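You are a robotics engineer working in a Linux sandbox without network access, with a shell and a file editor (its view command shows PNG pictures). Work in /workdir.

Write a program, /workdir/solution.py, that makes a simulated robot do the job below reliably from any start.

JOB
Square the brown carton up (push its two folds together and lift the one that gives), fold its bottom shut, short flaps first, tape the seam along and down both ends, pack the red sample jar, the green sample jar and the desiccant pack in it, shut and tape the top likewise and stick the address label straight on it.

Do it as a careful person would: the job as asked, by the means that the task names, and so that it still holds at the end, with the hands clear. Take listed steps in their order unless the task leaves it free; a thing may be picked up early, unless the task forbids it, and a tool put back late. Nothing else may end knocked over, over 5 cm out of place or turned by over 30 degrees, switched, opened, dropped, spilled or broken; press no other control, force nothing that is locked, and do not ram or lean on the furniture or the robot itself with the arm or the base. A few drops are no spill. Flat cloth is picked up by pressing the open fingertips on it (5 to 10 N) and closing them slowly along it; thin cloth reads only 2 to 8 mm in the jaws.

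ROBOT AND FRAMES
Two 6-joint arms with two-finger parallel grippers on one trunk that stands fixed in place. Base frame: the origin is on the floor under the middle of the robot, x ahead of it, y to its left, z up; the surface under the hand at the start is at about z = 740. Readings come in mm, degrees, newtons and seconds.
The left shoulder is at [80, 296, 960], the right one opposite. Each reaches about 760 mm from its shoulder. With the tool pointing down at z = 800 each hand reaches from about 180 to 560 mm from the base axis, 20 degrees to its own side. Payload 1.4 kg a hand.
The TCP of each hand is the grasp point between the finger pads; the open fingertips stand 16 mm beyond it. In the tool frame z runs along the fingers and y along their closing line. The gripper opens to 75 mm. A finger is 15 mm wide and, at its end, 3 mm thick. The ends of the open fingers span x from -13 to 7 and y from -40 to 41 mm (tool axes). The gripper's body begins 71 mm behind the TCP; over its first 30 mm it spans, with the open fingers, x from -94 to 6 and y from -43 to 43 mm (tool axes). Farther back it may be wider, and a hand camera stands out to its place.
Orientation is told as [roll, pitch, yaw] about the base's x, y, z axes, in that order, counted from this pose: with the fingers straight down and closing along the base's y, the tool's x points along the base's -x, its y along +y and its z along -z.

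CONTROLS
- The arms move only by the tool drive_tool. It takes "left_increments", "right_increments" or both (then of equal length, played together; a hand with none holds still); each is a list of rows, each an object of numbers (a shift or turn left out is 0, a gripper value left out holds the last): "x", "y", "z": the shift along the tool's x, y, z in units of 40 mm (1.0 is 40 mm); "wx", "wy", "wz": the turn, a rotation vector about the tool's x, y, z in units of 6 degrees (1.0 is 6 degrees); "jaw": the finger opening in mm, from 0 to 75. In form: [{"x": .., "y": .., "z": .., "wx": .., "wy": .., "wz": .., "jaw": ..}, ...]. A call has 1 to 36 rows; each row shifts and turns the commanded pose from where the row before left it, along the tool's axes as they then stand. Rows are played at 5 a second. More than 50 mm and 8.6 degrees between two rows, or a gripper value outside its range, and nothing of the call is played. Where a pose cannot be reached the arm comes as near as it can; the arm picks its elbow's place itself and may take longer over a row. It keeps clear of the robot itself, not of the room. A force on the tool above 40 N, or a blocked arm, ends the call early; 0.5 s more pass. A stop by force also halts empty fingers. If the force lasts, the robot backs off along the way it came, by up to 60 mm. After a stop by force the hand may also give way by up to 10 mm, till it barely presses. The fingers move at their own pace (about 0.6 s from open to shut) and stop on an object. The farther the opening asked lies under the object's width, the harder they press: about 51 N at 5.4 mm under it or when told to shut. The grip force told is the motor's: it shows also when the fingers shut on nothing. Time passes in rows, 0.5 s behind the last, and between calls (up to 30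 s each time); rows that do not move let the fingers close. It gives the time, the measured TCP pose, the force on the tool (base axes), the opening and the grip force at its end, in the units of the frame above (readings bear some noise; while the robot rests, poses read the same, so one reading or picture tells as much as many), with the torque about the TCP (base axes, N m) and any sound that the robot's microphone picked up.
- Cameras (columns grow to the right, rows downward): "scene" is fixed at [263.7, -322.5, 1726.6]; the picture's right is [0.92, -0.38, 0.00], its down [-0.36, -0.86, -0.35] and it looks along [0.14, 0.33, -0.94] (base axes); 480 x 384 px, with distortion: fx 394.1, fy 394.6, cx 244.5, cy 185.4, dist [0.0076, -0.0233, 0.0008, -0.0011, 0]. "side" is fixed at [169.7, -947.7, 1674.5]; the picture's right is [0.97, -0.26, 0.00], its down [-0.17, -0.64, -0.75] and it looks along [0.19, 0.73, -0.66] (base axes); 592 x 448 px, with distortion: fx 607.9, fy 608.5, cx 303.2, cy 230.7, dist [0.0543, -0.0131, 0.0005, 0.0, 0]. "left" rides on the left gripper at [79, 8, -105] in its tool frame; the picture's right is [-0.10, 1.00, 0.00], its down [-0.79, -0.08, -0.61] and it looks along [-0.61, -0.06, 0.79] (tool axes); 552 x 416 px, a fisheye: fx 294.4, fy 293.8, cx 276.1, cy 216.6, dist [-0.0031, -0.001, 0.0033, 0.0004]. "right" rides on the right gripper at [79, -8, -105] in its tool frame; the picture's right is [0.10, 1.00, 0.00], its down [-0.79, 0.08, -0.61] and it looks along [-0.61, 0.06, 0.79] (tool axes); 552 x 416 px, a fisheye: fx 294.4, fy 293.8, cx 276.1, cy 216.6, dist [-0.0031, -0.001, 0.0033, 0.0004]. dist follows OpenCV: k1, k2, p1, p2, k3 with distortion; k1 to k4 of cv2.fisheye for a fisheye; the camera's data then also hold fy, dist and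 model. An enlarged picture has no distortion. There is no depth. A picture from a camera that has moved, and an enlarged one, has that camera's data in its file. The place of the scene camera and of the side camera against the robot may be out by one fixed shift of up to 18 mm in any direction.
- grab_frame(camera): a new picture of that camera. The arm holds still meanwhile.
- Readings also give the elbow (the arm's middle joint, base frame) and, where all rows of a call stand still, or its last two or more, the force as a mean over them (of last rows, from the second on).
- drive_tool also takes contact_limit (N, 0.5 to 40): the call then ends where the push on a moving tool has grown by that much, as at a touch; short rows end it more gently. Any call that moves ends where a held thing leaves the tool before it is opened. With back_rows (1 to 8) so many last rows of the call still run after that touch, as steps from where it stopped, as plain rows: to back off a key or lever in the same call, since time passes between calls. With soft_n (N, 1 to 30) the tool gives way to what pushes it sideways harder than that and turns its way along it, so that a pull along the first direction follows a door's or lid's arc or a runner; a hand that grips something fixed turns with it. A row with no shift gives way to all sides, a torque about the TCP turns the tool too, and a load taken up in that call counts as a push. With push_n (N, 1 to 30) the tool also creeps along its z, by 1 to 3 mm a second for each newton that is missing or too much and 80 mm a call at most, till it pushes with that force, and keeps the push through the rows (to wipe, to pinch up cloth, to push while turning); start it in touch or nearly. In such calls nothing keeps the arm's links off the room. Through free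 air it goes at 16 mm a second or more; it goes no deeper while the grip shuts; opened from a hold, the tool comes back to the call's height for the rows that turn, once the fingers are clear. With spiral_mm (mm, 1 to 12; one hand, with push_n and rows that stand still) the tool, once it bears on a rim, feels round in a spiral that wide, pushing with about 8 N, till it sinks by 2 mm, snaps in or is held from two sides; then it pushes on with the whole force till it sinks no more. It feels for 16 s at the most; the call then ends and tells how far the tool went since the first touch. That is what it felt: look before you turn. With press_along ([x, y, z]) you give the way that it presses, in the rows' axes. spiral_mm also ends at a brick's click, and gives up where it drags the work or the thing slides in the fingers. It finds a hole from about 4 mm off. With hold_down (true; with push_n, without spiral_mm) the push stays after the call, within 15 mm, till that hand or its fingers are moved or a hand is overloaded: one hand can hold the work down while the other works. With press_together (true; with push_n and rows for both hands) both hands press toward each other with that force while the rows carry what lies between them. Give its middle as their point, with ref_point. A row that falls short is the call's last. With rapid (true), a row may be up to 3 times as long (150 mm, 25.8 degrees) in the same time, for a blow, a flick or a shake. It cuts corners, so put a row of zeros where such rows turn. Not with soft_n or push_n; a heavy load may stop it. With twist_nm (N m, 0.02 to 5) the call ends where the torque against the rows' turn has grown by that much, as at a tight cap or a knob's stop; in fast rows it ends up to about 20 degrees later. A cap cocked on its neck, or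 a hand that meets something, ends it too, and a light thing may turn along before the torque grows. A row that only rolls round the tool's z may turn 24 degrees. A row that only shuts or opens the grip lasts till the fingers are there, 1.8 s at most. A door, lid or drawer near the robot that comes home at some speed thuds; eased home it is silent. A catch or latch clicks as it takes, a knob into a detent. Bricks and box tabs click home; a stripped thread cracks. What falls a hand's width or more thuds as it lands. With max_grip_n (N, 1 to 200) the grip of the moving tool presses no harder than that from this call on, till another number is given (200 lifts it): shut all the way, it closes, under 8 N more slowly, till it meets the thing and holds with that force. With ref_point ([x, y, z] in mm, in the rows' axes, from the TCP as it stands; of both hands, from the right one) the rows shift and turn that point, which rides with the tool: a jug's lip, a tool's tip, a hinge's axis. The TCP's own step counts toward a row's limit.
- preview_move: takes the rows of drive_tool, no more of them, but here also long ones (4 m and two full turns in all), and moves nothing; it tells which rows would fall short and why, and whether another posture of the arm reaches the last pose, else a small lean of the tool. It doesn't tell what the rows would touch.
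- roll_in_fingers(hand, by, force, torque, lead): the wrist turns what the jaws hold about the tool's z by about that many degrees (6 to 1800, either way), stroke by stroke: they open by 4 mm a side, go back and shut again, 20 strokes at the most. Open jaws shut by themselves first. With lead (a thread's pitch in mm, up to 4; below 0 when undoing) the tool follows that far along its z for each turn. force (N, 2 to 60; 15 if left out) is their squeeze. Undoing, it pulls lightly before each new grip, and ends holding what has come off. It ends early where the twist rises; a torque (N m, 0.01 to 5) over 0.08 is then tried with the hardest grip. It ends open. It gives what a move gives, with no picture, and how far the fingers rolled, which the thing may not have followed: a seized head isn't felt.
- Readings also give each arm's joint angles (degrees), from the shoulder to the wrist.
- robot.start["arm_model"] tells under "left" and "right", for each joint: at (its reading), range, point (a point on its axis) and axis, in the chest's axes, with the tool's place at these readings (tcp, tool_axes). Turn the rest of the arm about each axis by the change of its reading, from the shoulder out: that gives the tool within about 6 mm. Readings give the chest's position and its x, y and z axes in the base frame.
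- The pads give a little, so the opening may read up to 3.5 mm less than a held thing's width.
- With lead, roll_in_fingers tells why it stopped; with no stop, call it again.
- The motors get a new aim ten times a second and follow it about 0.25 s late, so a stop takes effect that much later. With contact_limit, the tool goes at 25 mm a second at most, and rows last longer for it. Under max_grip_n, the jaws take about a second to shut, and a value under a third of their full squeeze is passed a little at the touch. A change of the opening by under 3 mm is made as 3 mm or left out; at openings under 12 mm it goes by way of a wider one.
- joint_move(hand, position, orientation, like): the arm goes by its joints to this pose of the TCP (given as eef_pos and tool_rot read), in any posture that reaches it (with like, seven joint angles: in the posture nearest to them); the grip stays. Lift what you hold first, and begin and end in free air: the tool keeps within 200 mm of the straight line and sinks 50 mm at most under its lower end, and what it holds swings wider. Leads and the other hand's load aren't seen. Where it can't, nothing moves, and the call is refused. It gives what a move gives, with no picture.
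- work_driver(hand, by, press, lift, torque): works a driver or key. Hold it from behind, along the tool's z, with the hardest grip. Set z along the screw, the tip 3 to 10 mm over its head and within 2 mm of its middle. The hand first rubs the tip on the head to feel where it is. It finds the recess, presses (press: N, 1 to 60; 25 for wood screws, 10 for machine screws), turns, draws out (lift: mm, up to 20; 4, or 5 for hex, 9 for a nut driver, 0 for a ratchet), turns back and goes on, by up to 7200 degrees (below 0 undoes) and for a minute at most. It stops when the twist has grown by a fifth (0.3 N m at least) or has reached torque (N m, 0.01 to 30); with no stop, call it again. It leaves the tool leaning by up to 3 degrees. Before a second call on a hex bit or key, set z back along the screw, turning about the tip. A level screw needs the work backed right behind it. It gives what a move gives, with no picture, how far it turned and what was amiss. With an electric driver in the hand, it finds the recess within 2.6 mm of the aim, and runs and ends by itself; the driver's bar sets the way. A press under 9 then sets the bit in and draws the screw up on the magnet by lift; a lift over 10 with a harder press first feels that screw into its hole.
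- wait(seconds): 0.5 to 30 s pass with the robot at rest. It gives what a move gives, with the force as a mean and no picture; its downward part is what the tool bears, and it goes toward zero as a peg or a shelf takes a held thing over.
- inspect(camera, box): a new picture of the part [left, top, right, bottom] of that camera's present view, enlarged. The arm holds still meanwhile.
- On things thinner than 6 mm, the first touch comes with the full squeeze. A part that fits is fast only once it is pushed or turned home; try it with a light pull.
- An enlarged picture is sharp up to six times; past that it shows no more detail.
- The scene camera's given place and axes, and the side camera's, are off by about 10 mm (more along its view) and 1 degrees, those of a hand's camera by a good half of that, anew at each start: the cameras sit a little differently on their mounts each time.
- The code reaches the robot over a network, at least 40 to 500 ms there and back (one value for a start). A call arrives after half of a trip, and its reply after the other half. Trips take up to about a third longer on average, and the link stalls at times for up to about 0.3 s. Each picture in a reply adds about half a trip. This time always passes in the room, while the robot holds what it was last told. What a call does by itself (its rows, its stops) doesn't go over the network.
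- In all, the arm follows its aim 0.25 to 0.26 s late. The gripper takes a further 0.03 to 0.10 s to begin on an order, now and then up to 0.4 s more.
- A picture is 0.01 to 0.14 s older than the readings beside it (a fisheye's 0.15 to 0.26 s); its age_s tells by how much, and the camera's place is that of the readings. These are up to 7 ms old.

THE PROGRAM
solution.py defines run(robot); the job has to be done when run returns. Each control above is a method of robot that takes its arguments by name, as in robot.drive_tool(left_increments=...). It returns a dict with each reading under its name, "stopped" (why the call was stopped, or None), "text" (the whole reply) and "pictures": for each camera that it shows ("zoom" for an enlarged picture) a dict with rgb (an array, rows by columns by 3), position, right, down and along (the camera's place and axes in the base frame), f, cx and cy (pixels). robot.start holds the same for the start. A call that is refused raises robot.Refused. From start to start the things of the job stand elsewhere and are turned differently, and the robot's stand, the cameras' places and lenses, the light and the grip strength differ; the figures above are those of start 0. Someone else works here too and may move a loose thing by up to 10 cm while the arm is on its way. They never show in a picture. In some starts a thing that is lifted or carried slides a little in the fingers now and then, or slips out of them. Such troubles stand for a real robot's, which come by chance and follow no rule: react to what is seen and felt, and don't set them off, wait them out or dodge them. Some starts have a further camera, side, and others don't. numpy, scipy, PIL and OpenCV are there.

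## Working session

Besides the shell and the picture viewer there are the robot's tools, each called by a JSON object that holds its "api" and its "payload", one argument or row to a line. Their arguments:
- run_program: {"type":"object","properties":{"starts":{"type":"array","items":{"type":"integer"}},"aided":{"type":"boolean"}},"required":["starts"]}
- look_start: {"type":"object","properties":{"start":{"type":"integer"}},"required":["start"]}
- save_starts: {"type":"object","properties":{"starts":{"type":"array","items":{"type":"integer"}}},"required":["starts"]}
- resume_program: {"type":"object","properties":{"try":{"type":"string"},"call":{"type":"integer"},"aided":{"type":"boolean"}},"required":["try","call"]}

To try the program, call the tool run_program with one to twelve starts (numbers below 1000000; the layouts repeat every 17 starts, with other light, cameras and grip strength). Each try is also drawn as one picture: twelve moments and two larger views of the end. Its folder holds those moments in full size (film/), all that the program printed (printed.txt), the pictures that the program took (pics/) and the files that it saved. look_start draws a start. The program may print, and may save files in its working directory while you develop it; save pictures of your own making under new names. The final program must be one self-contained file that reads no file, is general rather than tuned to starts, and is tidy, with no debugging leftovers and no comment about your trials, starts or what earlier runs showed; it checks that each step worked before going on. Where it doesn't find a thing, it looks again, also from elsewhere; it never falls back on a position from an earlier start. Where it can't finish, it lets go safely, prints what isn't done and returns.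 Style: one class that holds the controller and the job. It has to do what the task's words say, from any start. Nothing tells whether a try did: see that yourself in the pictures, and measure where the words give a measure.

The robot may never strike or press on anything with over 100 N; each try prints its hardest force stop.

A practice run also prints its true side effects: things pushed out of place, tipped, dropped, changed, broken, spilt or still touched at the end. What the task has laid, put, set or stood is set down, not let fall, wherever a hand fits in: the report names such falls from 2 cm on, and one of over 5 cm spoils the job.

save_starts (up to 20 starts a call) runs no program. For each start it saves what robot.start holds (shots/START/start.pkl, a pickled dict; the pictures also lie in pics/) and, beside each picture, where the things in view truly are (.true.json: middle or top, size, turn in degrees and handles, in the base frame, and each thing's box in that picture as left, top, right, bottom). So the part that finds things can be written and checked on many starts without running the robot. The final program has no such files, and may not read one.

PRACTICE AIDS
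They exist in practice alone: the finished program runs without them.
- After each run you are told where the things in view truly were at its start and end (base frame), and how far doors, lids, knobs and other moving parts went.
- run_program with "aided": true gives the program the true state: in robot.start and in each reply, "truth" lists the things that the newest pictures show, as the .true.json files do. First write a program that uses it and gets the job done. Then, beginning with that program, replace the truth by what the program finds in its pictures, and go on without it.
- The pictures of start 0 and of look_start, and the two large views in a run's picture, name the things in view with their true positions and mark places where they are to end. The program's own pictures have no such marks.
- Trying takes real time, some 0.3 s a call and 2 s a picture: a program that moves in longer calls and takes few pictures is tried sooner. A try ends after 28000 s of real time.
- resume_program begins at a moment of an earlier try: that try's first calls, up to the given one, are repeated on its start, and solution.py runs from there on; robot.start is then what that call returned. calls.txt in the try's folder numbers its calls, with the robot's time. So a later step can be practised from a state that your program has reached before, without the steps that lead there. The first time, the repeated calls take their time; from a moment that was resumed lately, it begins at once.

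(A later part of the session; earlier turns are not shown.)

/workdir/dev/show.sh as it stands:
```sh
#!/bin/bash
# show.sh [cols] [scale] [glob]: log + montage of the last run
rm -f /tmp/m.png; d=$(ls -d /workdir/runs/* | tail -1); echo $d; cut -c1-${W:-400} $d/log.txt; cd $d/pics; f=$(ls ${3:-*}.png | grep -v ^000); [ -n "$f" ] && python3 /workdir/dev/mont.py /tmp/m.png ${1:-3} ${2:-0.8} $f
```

```bash
cd /workdir; ls dev runs; wc -l dev/*.py; cat solution.py
```

```text
dev:
__pycache__
col.py
dry.py
go.sh
job.py
kin.py
mont.py
ov.py
plan.py
rig.py
show.sh
vis.py

runs:
002_start2
003_start2
004_start2
005_start0
006_start0
007_start0
008_start0
009_start0
010_start0
011_start0
012_start0
013_start0
014_start0
015_start0
016_start0
017_start0
018_start0
019_start0
020_start0
021_start0
022_start0
023_start0
024_start0
025_start0
026_start0
027_start0
028_start0
029_start0
   35 dev/col.py
   29 dev/dry.py
  110 dev/job.py
   65 dev/kin.py
   14 dev/mont.py
   26 dev/ov.py
   69 dev/plan.py
  145 dev/rig.py
   31 dev/vis.py
  524 total
import sys; sys.path.insert(0,'/workdir/dev')
from job import *
def run(robot):
    g=Job(robot); g.resume('029_start0',97); g.world()
    g.turn(0,-32,A(425,-105),922)
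    g.pair(-32,81,922,(0,0),92,480,(55,55),skew=(35,0))
    c,a=g.upright(-32); g.setbox(c,a,980)
    g.park('left'); g.park('right'); g.pic('side'); angs(g)
    g.swing(32)
    if type(robot).__name__=='Fake': T(g,'blue tape gun').update(yaw=32,handles=[[374,-562,769]])
    g.fetch(); c,a=g.upright(-32)
    g.goto(right=g.gp(A(*c,935)+Rz(a)@A(165,0,0),U(a,8))); g.pic('side'); g.st('right'); log(T(g,'blue tape gun'),g.rol())
    g.press(c,a,925.4); g.pic('side')
```

```bash
cd /workdir; cat dev/kin.py dev/rig.py dev/col.py dev/plan.py
```

```text
import numpy as np, pickle
from scipy.spatial.transform import Rotation as Rot
D0=np.diag([-1.,1,-1])
def rpy2R(r): return Rot.from_euler('xyz',r,degrees=True).as_matrix()@D0
def R2rpy(R): return Rot.from_matrix(R@D0).as_euler('xyz',degrees=True)
def rot(ax,deg):
    ax=np.asarray(ax,float); return Rot.from_rotvec(ax/np.linalg.norm(ax)*np.radians(deg)).as_matrix()
def fk_model(m,q):
    R=np.eye(3);t=np.zeros(3)
    for a,p,q0,qq in zip(m['axis'],m['point'],m['at'],q):
        if np.linalg.norm(a)<.5: continue
        Rj=rot(a,qq-q0); p=np.array(p)
        t=R@(p-Rj@p)+t; R=R@Rj
    return R@np.array(m['tcp'])+t, R@np.array(m['tool_axes']).T

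SG={'left':-1,'right':1}
LO=np.array([-148,-88,2,-88,2,-118.]);HI=np.array([173,118,175,88,178,118.])
def Rx(a):
    c,s=np.cos(np.radians(a)),np.sin(np.radians(a));return np.array([[1,0,0],[0,c,-s],[0,s,c]])
def Ry(a):
    c,s=np.cos(np.radians(a)),np.sin(np.radians(a));return np.array([[c,0,s],[0,1,0],[-s,0,c]])
def Rz(a):
    c,s=np.cos(np.radians(a)),np.sin(np.radians(a));return np.array([[c,-s,0],[s,c,0],[0,0,1]])
def fk(h,q,pts=False):
    "q: six angles"
    g=SG[h]; R=Rz(g*q[0]); p0=np.array([60,-300*g,960.])+R@[20,0,0]
    R=R@Ry(q[1]); p1=p0+R@[0,0,264]
    R=R@Ry(q[2]); p2=p1+R@[-60,0,245]
    R=R@Ry(q[3]); p3=p2+R@[0,0,74]
    R=R@Rx(g*(q[4]-90))@Rz(g*q[5]); p4=p3+R@[44,0,166.3]
    return (p4,R,[p0,p1,p2,p3]) if pts else (p4,R)
def ik(h,p,R):
    "returns q, margin (deg; <0 unreachable)"
    g=SG[h]; w=np.asarray(p)-R@[44,0,166.3]-[60,-300*g,960]
    a=np.degrees(np.arctan2(w[1],w[0])); M=Rz(-a)@R; z=M[:,2]
    t=np.degrees(np.arctan2(z[0],z[2])); 
    if t<-60:t+=360
    b=-np.degrees(np.arcsin(np.clip(z[1],-1,1)))
    N=(Ry(t)@Rx(b)).T@M; c=np.degrees(np.arctan2(N[1,0],N[0,0]))
    r=np.hypot(w[0],w[1])-20-74*np.sin(np.radians(t)); zz=w[2]-74*np.cos(np.radians(t))
    d=np.hypot(r,zz); l=np.hypot(245,60)
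    ce=(d*d-264**2-l*l)/(2*264*l); e=np.degrees(np.arccos(np.clip(ce,-1,1)))
    q2=np.degrees(np.arctan2(r,zz)-np.arctan2(l*np.sin(np.radians(e)),264+l*np.cos(np.radians(e))))
    q3=e+np.degrees(np.arctan2(60,245))
    q=np.array([g*a,q2,q3,t-q2-q3,90+g*b,g*c])
    m=min((q-LO).min(),(HI-q).min(),(264+l-d)/1.0)
    return q,m
def q6(r,h): 
    q=r[h+'_joint angles']; return np.array([q[0],q[1],q[3],q[4],q[5],q[6]])
if __name__=='__main__':
    np.set_printoptions(precision=2,suppress=True)
    for s in (0,3):
      st=pickle.load(open(f'/workdir/shots/{s}/start.pkl','rb'))
      for h in('left','right'):
        m=st['arm_model'][h]
        for k in range(2):
            q=np.random.uniform([-60,-20,30,-80,10,-110],[60,80,140,80,170,110])
            p,R=fk_model(m,[q[0],q[1],0,*q[2:]]); p2,R2=fk(h,q)
            print(p+[0,0,960]-p2,abs(R-R2).max(),ik(h,p2,R2)[0]-q)
def jac(h,q):
    p,R=fk(h,q);J=np.zeros((6,6))
    for i in range(6):
        d=np.array(q,float);d[i]+=1e-3;p2,R2=fk(h,d)
        J[:3,i]=(p2-p)/1000/np.radians(1e-3);J[3:,i]=Rot.from_matrix(R2@R.T).as_rotvec()/np.radians(1e-3)
    return J
import numpy as np, cv2, time, pickle, builtins
from kin import *
np.set_printoptions(precision=1,suppress=True,linewidth=200)
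H=('left','right')
def log(*a):
    with open('log.txt','a') as f: builtins.print(*a,file=f)
def A(*a): return np.array(a,float)
def frame(z,y=None,x=None):
    z=np.asarray(z,float);z=z/np.linalg.norm(z)
    if y is not None:
        y=np.asarray(y,float);y=y-z*(y@z);y/=np.linalg.norm(y);x=np.cross(y,z)
    else:
        x=np.asarray(x,float);x=x-z*(x@z);x/=np.linalg.norm(x);y=np.cross(z,x)
    return np.c_[x,y,z]
def ang(A,B): return np.degrees(Rot.from_matrix(A.T@B).magnitude())
def lerp(a,b,t): return a[0]+(b[0]-a[0])*t, a[1]@Rot.from_rotvec(Rot.from_matrix(a[1].T@b[1]).as_rotvec()*t).as_matrix()
class Rig:
    def __init__(s,robot,cmd=None):
        s.robot=robot; s.mem={}; s.n=0; s.r=robot.start; s.cmd={h:s.pose(h) for h in H}; s.truth=robot.start.get('truth'); s.cams=dict(robot.start.get('pictures',{}))
    def pose(s,h): return np.array(s.r[h+'_eef_pos'],float),rpy2R(s.r[h+'_tool_rot'])
    def force(s,h): return np.array(s.r.get(h+'_mean force',s.r[h+'_ft_force']),float)
    def take(s,r):
        if 'left_eef_pos' in r: s.r=r
        if r.get('truth'): s.truth=r['truth']
        s.n=getattr(s,'n',0)+1; s.save()
        return r
    def save(s): pickle.dump({k:v for k,v in s.r.items() if k not in('pictures',)}|{'truth':s.truth,'cmd':s.cmd,'mem':s.mem},open(f'st{s.n}.pkl','wb'))
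    def resume(s,run,n):
        d=pickle.load(open(f'/workdir/runs/{run}/st{n}.pkl','rb')); s.cmd=d['cmd']; s.mem=d['mem']; s.n=n; s.truth=s.truth or d['truth']
        if type(s.robot).__name__=='Fake': s.robot.P=dict(s.cmd); s.robot.r.update(d); s.truth=d['truth']; s.r=d
    def st(s,h,tag=''):
        tag=f'#{s.n} {tag}'
        p,R=s.pose(h);c=s.cmd[h]
        log(f"{tag} t={s.r['time_s']} {h[0]} p={p} e={p-c[0]} er={np.degrees(Rot.from_matrix(R@c[1].T).as_rotvec())} F={s.force(h)} w={s.r[h+'_grip_width']} {(s.r['stopped'] or '')[:70]}")
    def play(s,paths,jaw=None,**kw):
        "paths: hand -> list of poses"
        n=len(next(iter(paths.values())))
        for h,P in paths.items():
            for p,R in P:
                q,m=ik(h,p,R)
                if m<0.5: log('UNREACHABLE',h,p,R2rpy(R),q); raise RuntimeError('unreachable')
        for i in range(0,n,36):
            args={}
            for h,P in paths.items():
                a=s.cmd[h];rows=[]
                for b in P[i:i+36]:
                    row=dict(zip(('x','y','z','wx','wy','wz'),map(float,[*(a[1].T@(b[0]-a[0])/40),*(np.degrees(Rot.from_matrix(a[1].T@b[1]).as_rotvec())/6)])))
                    j=jaw.get(h) if isinstance(jaw,dict) else jaw
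                    if j is not None: row['jaw']=float(j)
                    rows.append(row);a=b
                args[h+'_increments']=rows
            r=s.take(s.robot.drive_tool(**args,**kw))
            if 'out of reach' in r['text']: log('SHORT',r['text'][r['text'].find('out of reach')-11:][:200].split('\n')[0])
            if r['stopped']:
                log('STOP',r['stopped'])
                for h in paths: s.cmd[h]=s.pose(h)
                s.save(); return r
            for h,P in paths.items(): s.cmd[h]=P[i:i+36][-1]
            s.save()
        return r
    def move(s,step=30,turn=7,hold=0,jaw=None,**kw):
        "left/right: a pose or a list of poses"
        tg={h:kw.pop(h) for h in H if h in kw}
        tg={h:(t if isinstance(t,list) else [t]) for h,t in tg.items()}
        paths={h:[] for h in tg}; cur=dict(s.cmd)
        for k in range(len(next(iter(tg.values())))):
            w={h:(cur[h][0] if t[k][0] is None else np.array(t[k][0],float),cur[h][1] if t[k][1] is None else t[k][1]) for h,t in tg.items()}
            n=max(int(np.ceil(max(np.linalg.norm(t[0]-cur[h][0])/step-1e-6,ang(t[1],cur[h][1])/turn-1e-6,1))) for h,t in w.items())
            for h in w: paths[h]+=[lerp(cur[h],w[h],(i+1)/n) for i in range(n)]; cur[h]=w[h]
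        for h in tg: paths[h]+=[cur[h]]*hold
        return s.play(paths,jaw,**kw)
    def rel(s,h,d,**kw): return s.move(**{h:(s.cmd[h][0]+d,None)},**kw)
    def jaw(s,h,w,n=3,**kw):
        return s.take(s.robot.drive_tool(**{h+'_increments':[{'jaw':float(w)}]*n},**kw))
    def jmove(s,h,p,R):
        q,m=ik(h,p,R)
        if m<.5: log('UNREACHABLE',h,p,q); raise RuntimeError('unreachable')
        r=s.take(s.robot.joint_move(hand=h,position=[float(v) for v in p],orientation=[float(v) for v in R2rpy(R)],like=[float(v) for v in (q[0],q[1],0,*q[2:])]))
        s.cmd[h]=(np.array(p,float),R); s.save(); return r
    def pic(s,cam):
        s.cams[cam]=s.take(s.robot.grab_frame(camera=cam))['pictures'][cam]; return s.cams[cam]
    def zoomat(s,cam,P,half):
        P=np.array(P,float)
        c=s.cams.get(cam) if cam not in H else None
        c=c or s.pic(cam)
        u=project(c,np.array([P],float))[0]; hh,ww=c['rgb'].shape[:2]
        d=half*c['f']/np.linalg.norm(P-c['position'])
        b=[max(0,u[0]-d),max(0,u[1]-d*.8),min(ww,u[0]+d),min(hh,u[1]+d*.8)]
        return s.take(s.robot.inspect(camera=cam,box=[int(v) for v in b]))['pictures']['zoom']
def project(c,P):
    X=(P-c['position'])@np.c_[c['right'],c['down'],c['along']]
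    K=np.array([[c['f'],0,c['cx']],[0,c.get('fy',c['f']),c['cy']],[0,0,1]])
    if c.get('model')=='fisheye':
        r=np.hypot(X[:,0],X[:,1]);t=np.arctan2(r,X[:,2]);k=c['dist']
        t=t*(1+k[0]*t**2+k[1]*t**4+k[2]*t**6+k[3]*t**8)
        return X[:,:2]*(t/np.maximum(r,1e-9))[:,None]*[K[0,0],K[1,1]]+K[:2,2]
    return cv2.projectPoints(X.reshape(-1,1,3),np.zeros(3),np.zeros(3),K,np.array(c.get('dist',[0.]*5),float))[0].reshape(-1,2)
def T(g,name):
    for t in g.truth or []:
        if t['name']==name or t['name']=='brown carton '+name: return t
def angs(g,tag=''):
    o=[]
    for n in('right wall','left wall','back wall','left bottom flap','right bottom flap','front bottom flap','back bottom flap','left top flap','right top flap','front top flap','back top flap'):
        t=T(g,n)
        if t: o.append(''.join(w[0] for w in n.split())+'='+str(int(t['now'])))
    c=T(g,'brown carton')
    log(f'#{g.n}',tag,' '.join(o),(c['centre'],c['yaw'],c['tilt']) if c else None)
KJ=np.array([80,80,80,10,10,10.])
def bear(h,p,R,F,at=(0,0,16),M=(0,0,0)):
    "pose to command so that the tool stands at p,R while it pushes with F at the tool point at"
    q,m=ik(h,p,R); F=np.array(F,float)
    w=np.r_[F,np.cross(R@np.array(at,float)/1000,F)+M]
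    return fk(h,q+np.degrees(jac(h,q).T@w/KJ))
def tipat(P,R,tip=(-3,0,16)): return np.array(P,float)-R@np.array(tip,float)
def tip(g,h,t=(-3,0,16)):
    p,R=g.pose(h); return p+R@np.array(t,float)
def tp(h,P,R,F=(0,0,0),t=(-3,0,16)): return bear(h,tipat(P,R,t),R,F,t)
def jgo(g,step=35,turn=7.5,hold=0,jaw=None,**kw):
    "joint-space interpolation played as rows"
    tg={h:kw.pop(h) for h in H if h in kw}; Q={}
    for h,t in tg.items():
        q,m=ik(h,*t)
        if m<.5: log('UNREACHABLE',h,t[0],q); raise RuntimeError('unreachable')
        Q[h]=(ik(h,*g.cmd[h])[0],q)
    n=1
    while True:
        P={h:[fk(h,a+(b-a)*i/n) for i in range(n+1)] for h,(a,b) in Q.items()}
        if all(np.linalg.norm(a[0]-b[0])<=step and ang(a[1],b[1])<=turn for p in P.values() for a,b in zip(p,p[1:])): break
        n+=1
    return g.play({h:p[1:]+[p[-1]]*hold for h,p in P.items()},jaw,**kw)
def bearw(h,p,R,loads):
    "loads: (tool point, force that the tool exerts there)"
    q,m=ik(h,p,R); w=np.zeros(6)
    for at,F in loads: F=np.array(F,float); w+=np.r_[F,np.cross(R@np.array(at,float)/1000,F)]
    return fk(h,q+np.degrees(jac(h,q).T@w/KJ))
GG=Ry(-25)@D0; ROLLER=A(235.5,-32.5,0); GCOM=A(115,10,0)
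def U(hd,lean,side=0): return Rz(hd)@Rx(90+side)@Rz(-(90-lean))
def gunp(P,Rg,F=(0,0,0)):
    R=Rg@GG; return bearw('right',np.array(P,float)-Rg@ROLLER,R,[(GG.T@GCOM,(0,0,4.3)),(GG.T@ROLLER,F)])
def roller(g):
    p,R=g.pose('right'); return p+R@GG.T@ROLLER
def cs(a): return np.cos(np.radians(a)),np.sin(np.radians(a))
def aim(hd,pitch,roll=0):
    "tool pointing at heading hd, pitch deg from straight down, rolled about own z"
    return Rz(hd)@Ry(-pitch)@D0@Rz(roll)
import numpy as np
from rig import *
def cloud(w=0,h='left'):
    P=[]
    for z in np.r_[16:-71:-6]:
        xh=np.interp(-z,[-16,8,27,38,45],[-8,-33,-57,-79,-100]); t=np.interp(-z,[-16,4,25,60,71],[3,7,25,25,10])
        for x in np.linspace(xh,2,2+int((2-xh)/10)):
            for y in (w/2,w/2+t): P+=[(x,y,z),(x,-y,z)]
    for z in(-71,-86,-101):
        for x in np.linspace(-94,6,11):
            for y in np.linspace(-48,48,9): P.append((x,y,z))
    for z in range(-110,-200,-15):
        for a in range(0,360,30): c,s=cs(a); P.append((-44+33*c,33*s,z))
    for x in(65,95):
        for y in(-22,22):
            for z in(-95,-125): P.append((x,y,z))
    for f in np.linspace(0,1,8): P.append((79-100*f,0,-115-20*f))
    return np.array(P,float)
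def arm(h,p,R):
    q=ik(h,p,R)[0]; _,_,(p0,p1,p2,p3)=fk(h,q,True)
    return np.array([p3+(p2-p3)*f for f in(0,.5,1)]+[p2+(p1-p2)*f for f in(.2,.4,.6,.8,1)])
def boxd(P,c,R,half):
    X=abs((P-c)@R)-half; return np.linalg.norm(np.maximum(X,0),axis=1)+np.minimum(X.max(1),0)
def clear(h,pose,w,boxes,skip=0):
    "name -> clearance; skip: ignore the last mm of the fingers"
    C=cloud(w); C=C[C[:,2]<=16-skip]; P=pose[0]+C@pose[1].T; Q=arm(h,*pose)
    o={'m':ik(h,*pose)[1],'tab':min(P[:,2].min(),Q[:,2].min()-40)-740}
    for n,b in boxes.items(): o[n]=min(boxd(P,*b).min(),boxd(Q,*b).min()-40)
    return o
def fmt(o): return ' '.join(f'{k}={v:.0f}' for k,v in o.items())
def hh(pl,wl,pr,wr):
    P=pl[0]+cloud(wl)@pl[1].T; Q=pr[0]+cloud(wr)@pr[1].T
    from scipy.spatial import cKDTree
    a,b=arm('left',*pl),arm('right',*pr)
    return min(cKDTree(P).query(Q)[0].min(),cKDTree(a).query(Q)[0].min()-40,cKDTree(b).query(P)[0].min()-40,cKDTree(a).query(b)[0].min()-80)
from rig import *
from col import cloud, boxd
from scipy.spatial import cKDTree
_C={}
def body(h,q,w):
    "points and radii of hand and forearm"
    w=int(round(w/15))*15
    if w not in _C: C=cloud(w); _C[w]=C[np.unique(np.round(C/11),axis=0,return_index=True)[1]]
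    p,R,(p0,p1,p2,p3)=fk(h,q,True); C=p+_C[w]@R.T
    Q=np.array([p3+(p2-p3)*f for f in(0,.5,1)]+[p2+(p1-p2)*f for f in(.17,.33,.5,.67,.83,1)]+[p1+(p0-p1)*f for f in(.2,.4,.6,.8)])
    return C,Q
class Plan(Rig):
    def __init__(g,robot):
        super().__init__(robot); g.mem.update(obst={},jaw={'left':75,'right':75},load={'left':None,'right':None}); g.rng=np.random.default_rng(0)
    def resume(g,run,n):
        m=g.mem; super().resume(run,n); g.mem=m|g.mem
        if not 'obst' in g.mem or not g.mem['obst']: g.mem['jaw']={h:g.r[h+'_grip_width'] for h in H}
    def play(g,paths,jaw=None,**kw):
        for h in paths:
            j=jaw.get(h) if isinstance(jaw,dict) else jaw
            if j is not None: g.mem['jaw'][h]=j
        return super().play(paths,jaw,**kw)
    def shape(g,h,q):
        C,Q=body(h,q,g.mem['jaw'][h]); L=g.mem['load'][h]
        if L is not None: p,R=fk(h,q); C=np.r_[C,p+L@R.T]
        return C,Q
    def gaps(g,h,q,other):
        C,Q=g.shape(h,q); P=np.r_[C,Q]; r=np.r_[np.zeros(len(C)),np.full(len(Q),42.)]
        o=[(P[:,2]-r).min()-740]+[(boxd(P,*b)-r).min() for b in g.mem['obst'].values()]
        o.append(min((other[0].query(P[::3])[0]-r[::3]).min(),(other[1].query(P[::3])[0]-r[::3]).min()-42)-10)
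        o.append(min((np.hypot(P[:,0]+55,P[:,1])-r).min()-35,(boxd(P,A(35,0,660),np.eye(3),A(125,450,200))-r).min()))
        return np.array(o)
    def route(g,h,goal,margin=28):
        o=H[h=='left']; other=[cKDTree(x) for x in g.shape(o,ik(o,*g.cmd[o])[0])]
        q0=ik(h,*g.cmd[h])[0]; q1,m=ik(h,*goal)
        if m<.5: log('UNREACHABLE',h,goal[0],q1); raise RuntimeError('unreachable')
        e0,e1=g.gaps(h,q0,other),g.gaps(h,q1,other); Wt=A(8,8,6,4,3,2)
        if e1.min()<12: log('goal in collision',h,dict(zip(['table',*g.mem['obst'],'arm','trunk'],e1.round().tolist())))
        def free(q):
            if (q<LO+2).any() or (q>HI-2).any() or q[2]<17: return np.abs(q-q0).max()<5 or np.abs(q-q1).max()<5
            need=np.minimum(margin,np.minimum(e0-3+.12*np.linalg.norm((q-q0)*Wt),e1-3+.12*np.linalg.norm((q-q1)*Wt)))
            return (g.gaps(h,q,other)>=need).all()
        def line(a,b):
            n=int(np.linalg.norm((b-a)*Wt)/22)+1
            return all(free(a+(b-a)*(i+1)/n) for i in g.rng.permutation(n))
        if line(q0,q1): return [q0,q1]
        best=None
        for k in range(1500):
            s=g.rng.uniform(30,150+k/2); u=g.rng.random()
            V=[q0+(q1-q0)*f+g.rng.normal(size=6)*s/Wt/2 for f in([g.rng.random()] if u<.5 else [.1,.9])]
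            Qs=[q0,*V,q1]; c=sum(np.linalg.norm((b-a)*Wt) for a,b in zip(Qs,Qs[1:]))
            if (best is None or c<best[0]) and all(free(v) for v in V) and all(line(a,b) for a,b in zip(Qs,Qs[1:])): best=(c,Qs)
            if best and k>150: return best[1]
        log('NO ROUTE',h,e0,e1); raise RuntimeError('no route')
    def goto(g,jaw=None,step=32,**tg):
        for h,goal in tg.items():
            j=jaw.get(h) if isinstance(jaw,dict) else jaw
            if j is not None: g.mem['jaw'][h]=max(j,g.mem['jaw'][h])
            Qs=g.route(h,goal); P=[]
            for a,b in zip(Qs,Qs[1:]):
                n=1
                while True:
                    S=[fk(h,a+(b-a)*i/n) for i in range(n+1)]
                    if all(np.linalg.norm(u[0]-v[0])<=step and ang(u[1],v[1])<=7.5 for u,v in zip(S,S[1:])): break
                    n+=1
                P+=S[1:]+S[-1:]
            r=g.play({h:P},j)
            if np.linalg.norm(g.pose(h)[0]-goal[0])>12: g.st(h,'OFF after transit')
            if r['stopped']: raise RuntimeError('transit stopped')
```

```bash
cd /workdir; cat dev/job.py dev/dry.py dev/go.sh dev/vis.py
```

```text
from plan import *
I3=np.eye(3)
class Job(Plan):
    def world(g):
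        O=g.mem['obst']
        for n,half in(('red sample jar',(25,25,20)),('green sample jar',(25,25,20)),('desiccant pack',(45,24,12))):
            t=T(g,n)
            if t: O[n]=(A(*t['centre']),Rz(t['yaw']),A(*half))
        t=T(g,'address label')
        if t and 'feeder' not in O: C=Rz(t['yaw']+90); O['feeder']=(A(*t['centre'][:2],777)+C@A(15,0,0),C,A(74,60,38))
        O.setdefault('gun',(A(460,-490,769),Rz(10),A(170,70,30)))
    def box(g):
        P={n:T(g,n) for n in('brown carton','back wall','left wall','right wall')}
        return {n:A(*t['centre']) for n,t in P.items() if t}
    def fit(g):
        "truth: centre, axes (x to the left wall, y to the back wall, z to the top)"
        P=g.box(); u=P['left wall']-P['right wall']; v=P['back wall']-P['brown carton']; c=(P['left wall']+P['right wall'])/2
        u/=np.linalg.norm(u); v-=u*(u@v); v/=np.linalg.norm(v); return c,np.c_[u,v,np.cross(u,v)]
    def lying(g):
        t=T(g,'brown carton'); return A(*t['centre'][:2],740),t['yaw']+90
    def lock(g,end=85):
        o,hd=g.lying(); C=Rz(hd); W=lambda a,b,z:o+C@A(a,b,z)
        def flap(f,r=62,off=4,F=0):
            c,s=cs(f); return tp('left',W(-47-r*c-off*s,115-r*s+off*c,42),aim(hd-80+60*f/90,60,65+20*f/90),C@A(s,-c,0)*F)
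        g.move(left=flap(0,off=20))
        for a,b in((0,20),(25,50),(55,end)):
            g.move(left=[flap(f,F=min(5.5,2+f/5)) for f in np.linspace(a,b,5)],step=8); g.pic('scene'); g.st('left'); log(C.T@(tip(g,'left')-W(-47,115,0))); angs(g)
        g.move(left=[flap(a) for a in(end-25,end-45)]+[flap(0,off=25)],step=20)
        g.move(left=(g.cmd['left'][0]+A(0,0,70),None),right=(g.cmd['right'][0]+A(0,-30,70),None),step=12); g.pic('scene'); angs(g)
    def quarter(g,c0,c1,hd,half,lift,F=10,d0=27,d1=114):
        "squeeze at c0, roll a quarter turn about y, set down at c1"
        C=Rz(hd); RL=C@Ry(-20)@Rx(-45)@D0; n=C[:,1]
        def pose(c,f,out,F):
            R=C@Ry(d0+(d1-d0)*f)@Rz(-38)@Rx(90)@D0
            return tp('left',c+n*(half+out),RL,-n*F),tp('right',c-n*(half+out),R,n*F,(2,0,16))
        def go(L,**k): g.move(left=[p[0] for p in L],right=[p[1] for p in L],**k)
        a=pose(c0,0,35,0); g.goto(left=a[0],right=a[1],jaw={'left':0,'right':75})
        go([pose(c0,0,-2,0)],step=6); go([pose(c0,0,0,F)],step=6); g.pic('side'); g.st('left'); g.st('right'); angs(g)
        up=lambda f:A(*(c0+(c1-c0)*f)[:2],lift)
        go([pose(up(0),0,0,F)],step=15); g.pic('side'); angs(g)
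        go([pose(up(f),f,0,F) for f in np.linspace(0,1,7)[1:]],step=15,turn=5); g.pic('side'); g.st('left'); g.st('right'); angs(g)
        go([pose(c1-A(0,0,4),1,0,F)],step=8); g.pic('side'); angs(g)
        go([pose(c1-A(0,0,4),1,0,0),pose(c1,1,35,0)],step=8); g.pic('side'); angs(g); log(g.box())
    def stand(g,c1):
        o,hd=g.lying(); rw=T(g,'right wall')['now']; C=Rz(hd); c,s=cs(rw)
        c0=o+C@A(0,-80*c,3.4+80*s); G=A(-108,24-80*c,80*s+1.7); RG=aim(-42,80,90); RP=aim(-42,68,90)
        g.mem['obst']['box']=(c0,C,A(131,119+80*c,84))
        g.goto(right=(A(330,-420,930),aim(0,15)),left=(c0+C@(G+A(-68,25,8)),C@aim(-42,62,90)),jaw=60); g.st('left')
        g.move(left=(c0+C@(G+A(0,0,5)),C@RP),step=15); g.pic('left'); g.jaw('left',0,2); g.mem['jaw']['left']=0; g.st('left'); g.pic('side'); angs(g)
        def pose(f,up):
            B=Rz(hd+(90-hd)*f**1.5)@Ry(90*f); c,s=cs(90*f)
            P=A(*(c0+(c1-c0)*f)[:2],740+84*c+131*s+up)+A(-25,45,0)*np.sin(np.pi*f)
            return P+B@G,B@RG
        g.move(left=[pose(f,18) for f in np.linspace(0.05,.5,6)],step=15,turn=5); g.pic('side'); angs(g)
        g.move(left=[pose(f,18) for f in np.linspace(.6,1,5)],step=15,turn=5); g.pic('side'); g.st('left'); angs(g)
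        g.move(left=pose(1,-3),step=6); g.st('left'); g.jaw('left',45,2); g.mem['jaw']['left']=45
        p,R=g.cmd['left']; g.move(left=(p+A(-20,0,60),R),step=15); g.pic('side'); angs(g); log(g.fit())
    def upright(g,near):
        "truth: centre and seam heading (closest to near) of the standing box"
        P=g.box(); u=P['left wall']-P['right wall']; a=np.degrees(np.arctan2(u[1],u[0])); a=(a-near+90)%180-90+near
        c=(P['left wall']+P['right wall'])/2
        if type(g.robot).__name__=='Fake': return g.mem.get('fc',c[:2]),g.mem.get('fa',a)
        return c[:2],a
    def setbox(g,c,a,top): g.mem['obst']['box']=(A(*c,(740+top)/2),Rz(a),A(125,88,(top-740)/2))
    def park(g,h):
        s=1 if h=='left' else -1; g.goto(**{h:(A(300,330 if s>0 else -430,960),aim(0,15))})
    def turn(g,a0,a1,c1,zh):
        g.pic('scene'); c0,a0=g.upright(a0); g.setbox(c0,a0,zh+80); G=A(-50,82,zh+55)
        def pose(f,up):
            a=a0+(a1-a0)*f; return A(*(c0+(c1-c0)*f),up)+Rz(a)@G,aim(a,40)
        off=lambda P:(P[0]-P[1][:,2]*88,P[1])
        g.goto(right=off(pose(0,0)),jaw=60); g.move(right=pose(0,0),step=15); g.jaw('right',0,2); g.st('right')
        g.move(right=[pose(f,6) for f in np.linspace(0,1,10)]+[pose(1,-2)],step=15,turn=6); g.st('right'); g.jaw('right',50,2); g.mem['jaw']['right']=50
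        g.move(right=off(pose(1,0)),step=20); g.mem.update(fc=c1,fa=a1); g.pic('scene'); c,a=g.upright(a1); log('turned',c,a); angs(g); g.setbox(c,a,zh+80)
    def pair(g,near,half,zh,rest,end,M,pitch,r=62,skew=(0,0)):
        "fold the flaps that stand to the left and right"
        c,a=g.upright(near); C=Rz(a-90*(near>45))
        def pose(h,f,off,F,pi):
            s=1 if h=='left' else -1; k,n=cs(f)
            return tp(h,A(*c,zh)+C@A(0,s*(half-r*n+off*k),r*k+off*n),C@aim(-90*s+skew[int(s<0)],pi),C@A(0,-s*k,-n)*F)
        g.goto(right=pose('right',rest[1]/2,45,0,pitch[0]),left=pose('left',rest[0]/2,45,0,pitch[0]),jaw=0)
        for fs in(np.linspace(0,.3,5),np.linspace(.37,.65,5),np.linspace(.72,1,5)):
            g.move(**{h:[pose(h,q+(end-q)*f,4,min(1,.3+f*3)*M/r,pitch[0]+(pitch[1]-pitch[0])*f) for f in fs] for h,q in zip(H,rest)},step=8); g.pic('side'); angs(g)
            log([C.T@(tip(g,h)-A(*c,zh)) for h in H],g.force('left'),g.force('right'))
        g.move(**{h:[pose(h,end-20,4,0,pitch[1]),pose(h,end-40,10,0,pitch[1]),pose(h,end-50,45,0,pitch[1])] for h in H},step=15); g.pic('scene'); angs(g)
    def gun(g):
        t=T(g,'blue tape gun'); return A(*t['handles'][0][:2],769),t['yaw']
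    def setgun(g,p,a): g.mem['obst']['gun']=(p+Rz(a)@A(95,15,0),Rz(a),A(158,66,30))
    def grab(g,p,R):
        g.goto(right=(p+A(0,0,85),R),jaw=62); g.move(right=(p,R),step=10,hold=1); g.st('right'); g.jaw('right',0,3); g.mem['jaw']['right']=0; g.st('right')
    def drop(g):
        g.jaw('right',62,3); g.mem['jaw']['right']=62; g.rel('right',A(0,0,85),step=15)
    def swing(g,a1):
        p,a=g.gun(); g.setgun(p,a); g.grab(p,Rz(a)@GG); c=p+Rz(a)@A(129.5,26.5,0)
        def pose(b,z,w): return bear('right',c-Rz(b)@A(129.5,26.5,0)+A(0,0,z),Rz(b)@GG,(0,0,w),GG.T@GCOM)
        g.move(right=[pose(a,10,4.3),pose(a1,10,4.3),pose(a1,0,0)],step=8,turn=4); g.drop(); g.pic('right'); log(g.gun()); g.setgun(*g.gun())
    def gp(g,P,Rg,F=(0,0,0)):
        return bearw('right',np.array(P,float)-Rg@(ROLLER-GX),Rg@GR,[(GR.T@(GCOM-GX),(0,0,4.3)),(GR.T@(ROLLER-GX),F)])
    def rol(g):
        p,R=g.pose('right'); return p+R@GR.T@(ROLLER-GX)
    def fetch(g):
        p,a=g.gun(); g.mem['gun']=(p,a); g.grab(p+Rz(a)@GX,Rz(a)@GR)
        g.move(right=g.gp(p+Rz(a)@ROLLER+A(0,0,90),Rz(a)),step=12); del g.mem['obst']['gun']
        L=[(x,y,z) for x,y in[(129.5+54*cs(k)[0],26.5+54*cs(k)[1]) for k in range(0,360,30)]+[(-60,0),(200,-45),(247,-32),(235,-45),(225,-5),(160,-40),(100,-30)] for z in(-29,29)]
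        g.mem['load']['right']=(np.array(L)-GX)@GR; g.pic('side'); log(T(g,'blue tape gun'))
    def press(g,c,a,zt,x=-60,F=20):
        C=Rz(a); R=C@aim(0,35); W=lambda z:A(*c,zt)+C@A(x,0,z)
        g.goto(left=tp('left',W(85),R),jaw=75); g.move(left=tp('left',W(38),R),step=12)
        g.move(left=[tp('left',W(38*(1-f)),R,(0,0,-F*f)) for f in np.linspace(.2,1,5)],step=8,jaw=60); g.pic('left'); g.st('left'); angs(g)
GR=Rz(180)@Ry(22)@D0; GX=A(35,0,0)
"dry run of solution.py without physics: python3 dev/dry.py [run_dir_with_state.pkl]"
import sys,pickle,json,os,runpy,copy; sys.path.insert(0,'/workdir/dev')
from rig import *
class Fake:
    class Refused(Exception): pass
    def __init__(s,st):
        s.start=st; s.r=dict(st); s.P={h:(A(*st[h+'_eef_pos']),rpy2R(st[h+'_tool_rot'])) for h in H}; s.n=0; s.m={h:99 for h in H}
    def out(s):
        s.n+=1; r=dict(s.r); r['stopped']=None; r['text']=''
        for h in H:
            r[h+'_eef_pos']=list(s.P[h][0]); r[h+'_tool_rot']=list(R2rpy(s.P[h][1])); q=ik(h,*s.P[h])[0]; r[h+'_joint angles']=[q[0],q[1],0,*q[2:]]
        r['pictures']=dict(s.start['pictures']); r['pictures']['zoom']=r['pictures'].get('scene'); return r
    def drive_tool(s,**k):
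        for h in H:
            for w in k.get(h+'_increments',[]):
                p,R=s.P[h]; d=A(*[w.get(a,0) for a in'xyz'])*40; t=A(*[w.get('w'+a,0) for a in'xyz'])*6
                assert np.linalg.norm(d)<=50 and np.linalg.norm(t)<=8.6,(d,t)
                s.P[h]=(p+R@d,R@Rot.from_rotvec(np.radians(t)).as_matrix()); s.m[h]=min(s.m[h],ik(h,*s.P[h])[1])
        return s.out()
    def joint_move(s,hand,position,orientation,like=None): s.P[hand]=(A(*position),rpy2R(orientation)); return s.out()
    def __getattr__(s,n): return lambda **k:s.out()
st=pickle.load(open('/workdir/shots/0/start.pkl','rb')); st['truth']=json.load(open('/workdir/shots/0/pics/000_side.true.json'))['things']+[{'name':'blue tape gun','centre':[436,-486,769],'yaw':10,'handles':[[347,-519,769]]}]
if len(sys.argv)>1: st.update(pickle.load(open(sys.argv[1],'rb')))
os.makedirs('/tmp/dry',exist_ok=True); os.chdir('/tmp/dry'); open('log.txt','w')
f=Fake(st)
try: runpy.run_path('/workdir/solution.py')['run'](f)
except Exception as e:
    import traceback; print(''.join(traceback.format_exc().splitlines(True)[-12:])); os.system('tail -1 log.txt')
print('calls',f.n,'margins',f.m)
#!/bin/bash
# last run's log and montage
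cd /workdir; W=${W:-200} bash dev/show.sh "$@"
import numpy as np, cv2, json
from rig import project
def load(f):
    c=json.load(open(f[:-4]+'.json'))
    for k in('position','right','down','along'): c[k]=np.array(c[k])
    c['rgb']=cv2.imread(f)[:,:,::-1].copy(); return c
def rays(c,uv):
    uv=np.atleast_2d(np.array(uv,float))
    K=np.array([[c['f'],0,c['cx']],[0,c.get('fy',c['f']),c['cy']],[0,0,1]])
    if c.get('model')=='fisheye':
        m=(uv-K[:2,2])/[K[0,0],K[1,1]]; td=np.maximum(np.hypot(*m.T),1e-9); t=td.copy(); k=c['dist']
        for _ in range(5): t=td/(1+k[0]*t**2+k[1]*t**4+k[2]*t**6+k[3]*t**8)
        X=np.c_[m*(np.sin(t)/td)[:,None],np.cos(t)]
    else:
        X=np.c_[cv2.undistortPoints(uv.reshape(-1,1,2),K,np.array(c.get('dist',[0.]*5),float)).reshape(-1,2),np.ones(len(uv))]
    X=X@np.array([c['right'],c['down'],c['along']]); return X/np.linalg.norm(X,axis=1)[:,None]
def hit(c,uv,p0,n=(0,0,1)):
    if np.isscalar(p0): p0=np.array([0,0,p0])
    d=rays(c,uv); n=np.array(n,float); return c['position']+d*(((p0-c['position'])@n)/(d@n))[:,None]
def ortho(c,o,u,v,w,h,s=2.0,grid=0):
    "view of the plane o+a*u+b*v, a in w, b in h (b upward)"
    a,b=np.meshgrid(np.arange(w[0],w[1],1/s),np.arange(h[1],h[0],-1/s))
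    P=np.array(o,float)+a[...,None]*np.array(u,float)+b[...,None]*np.array(v,float)
    uv=project(c,P.reshape(-1,3)).reshape(*a.shape,2).astype(np.float32)
    im=cv2.remap(c['rgb'],uv[...,0],uv[...,1],cv2.INTER_LINEAR)[:,:,::-1].copy()
    if grid:
        for x in range(int(np.ceil(w[0]/grid))*grid,int(w[1]),grid):
            X=int((x-w[0])*s); im[::3,X]=(0,255,0); cv2.putText(im,str(x),(X+1,10),0,.33,(0,255,255))
        for y in range(int(np.ceil(h[0]/grid))*grid+grid*(h[0]%grid==0),int(h[1]),grid):
            Y=int((h[1]-y)*s); im[Y,::3]=(0,255,0); cv2.putText(im,str(y),(0,Y-1),0,.33,(0,255,255))
    return im
```

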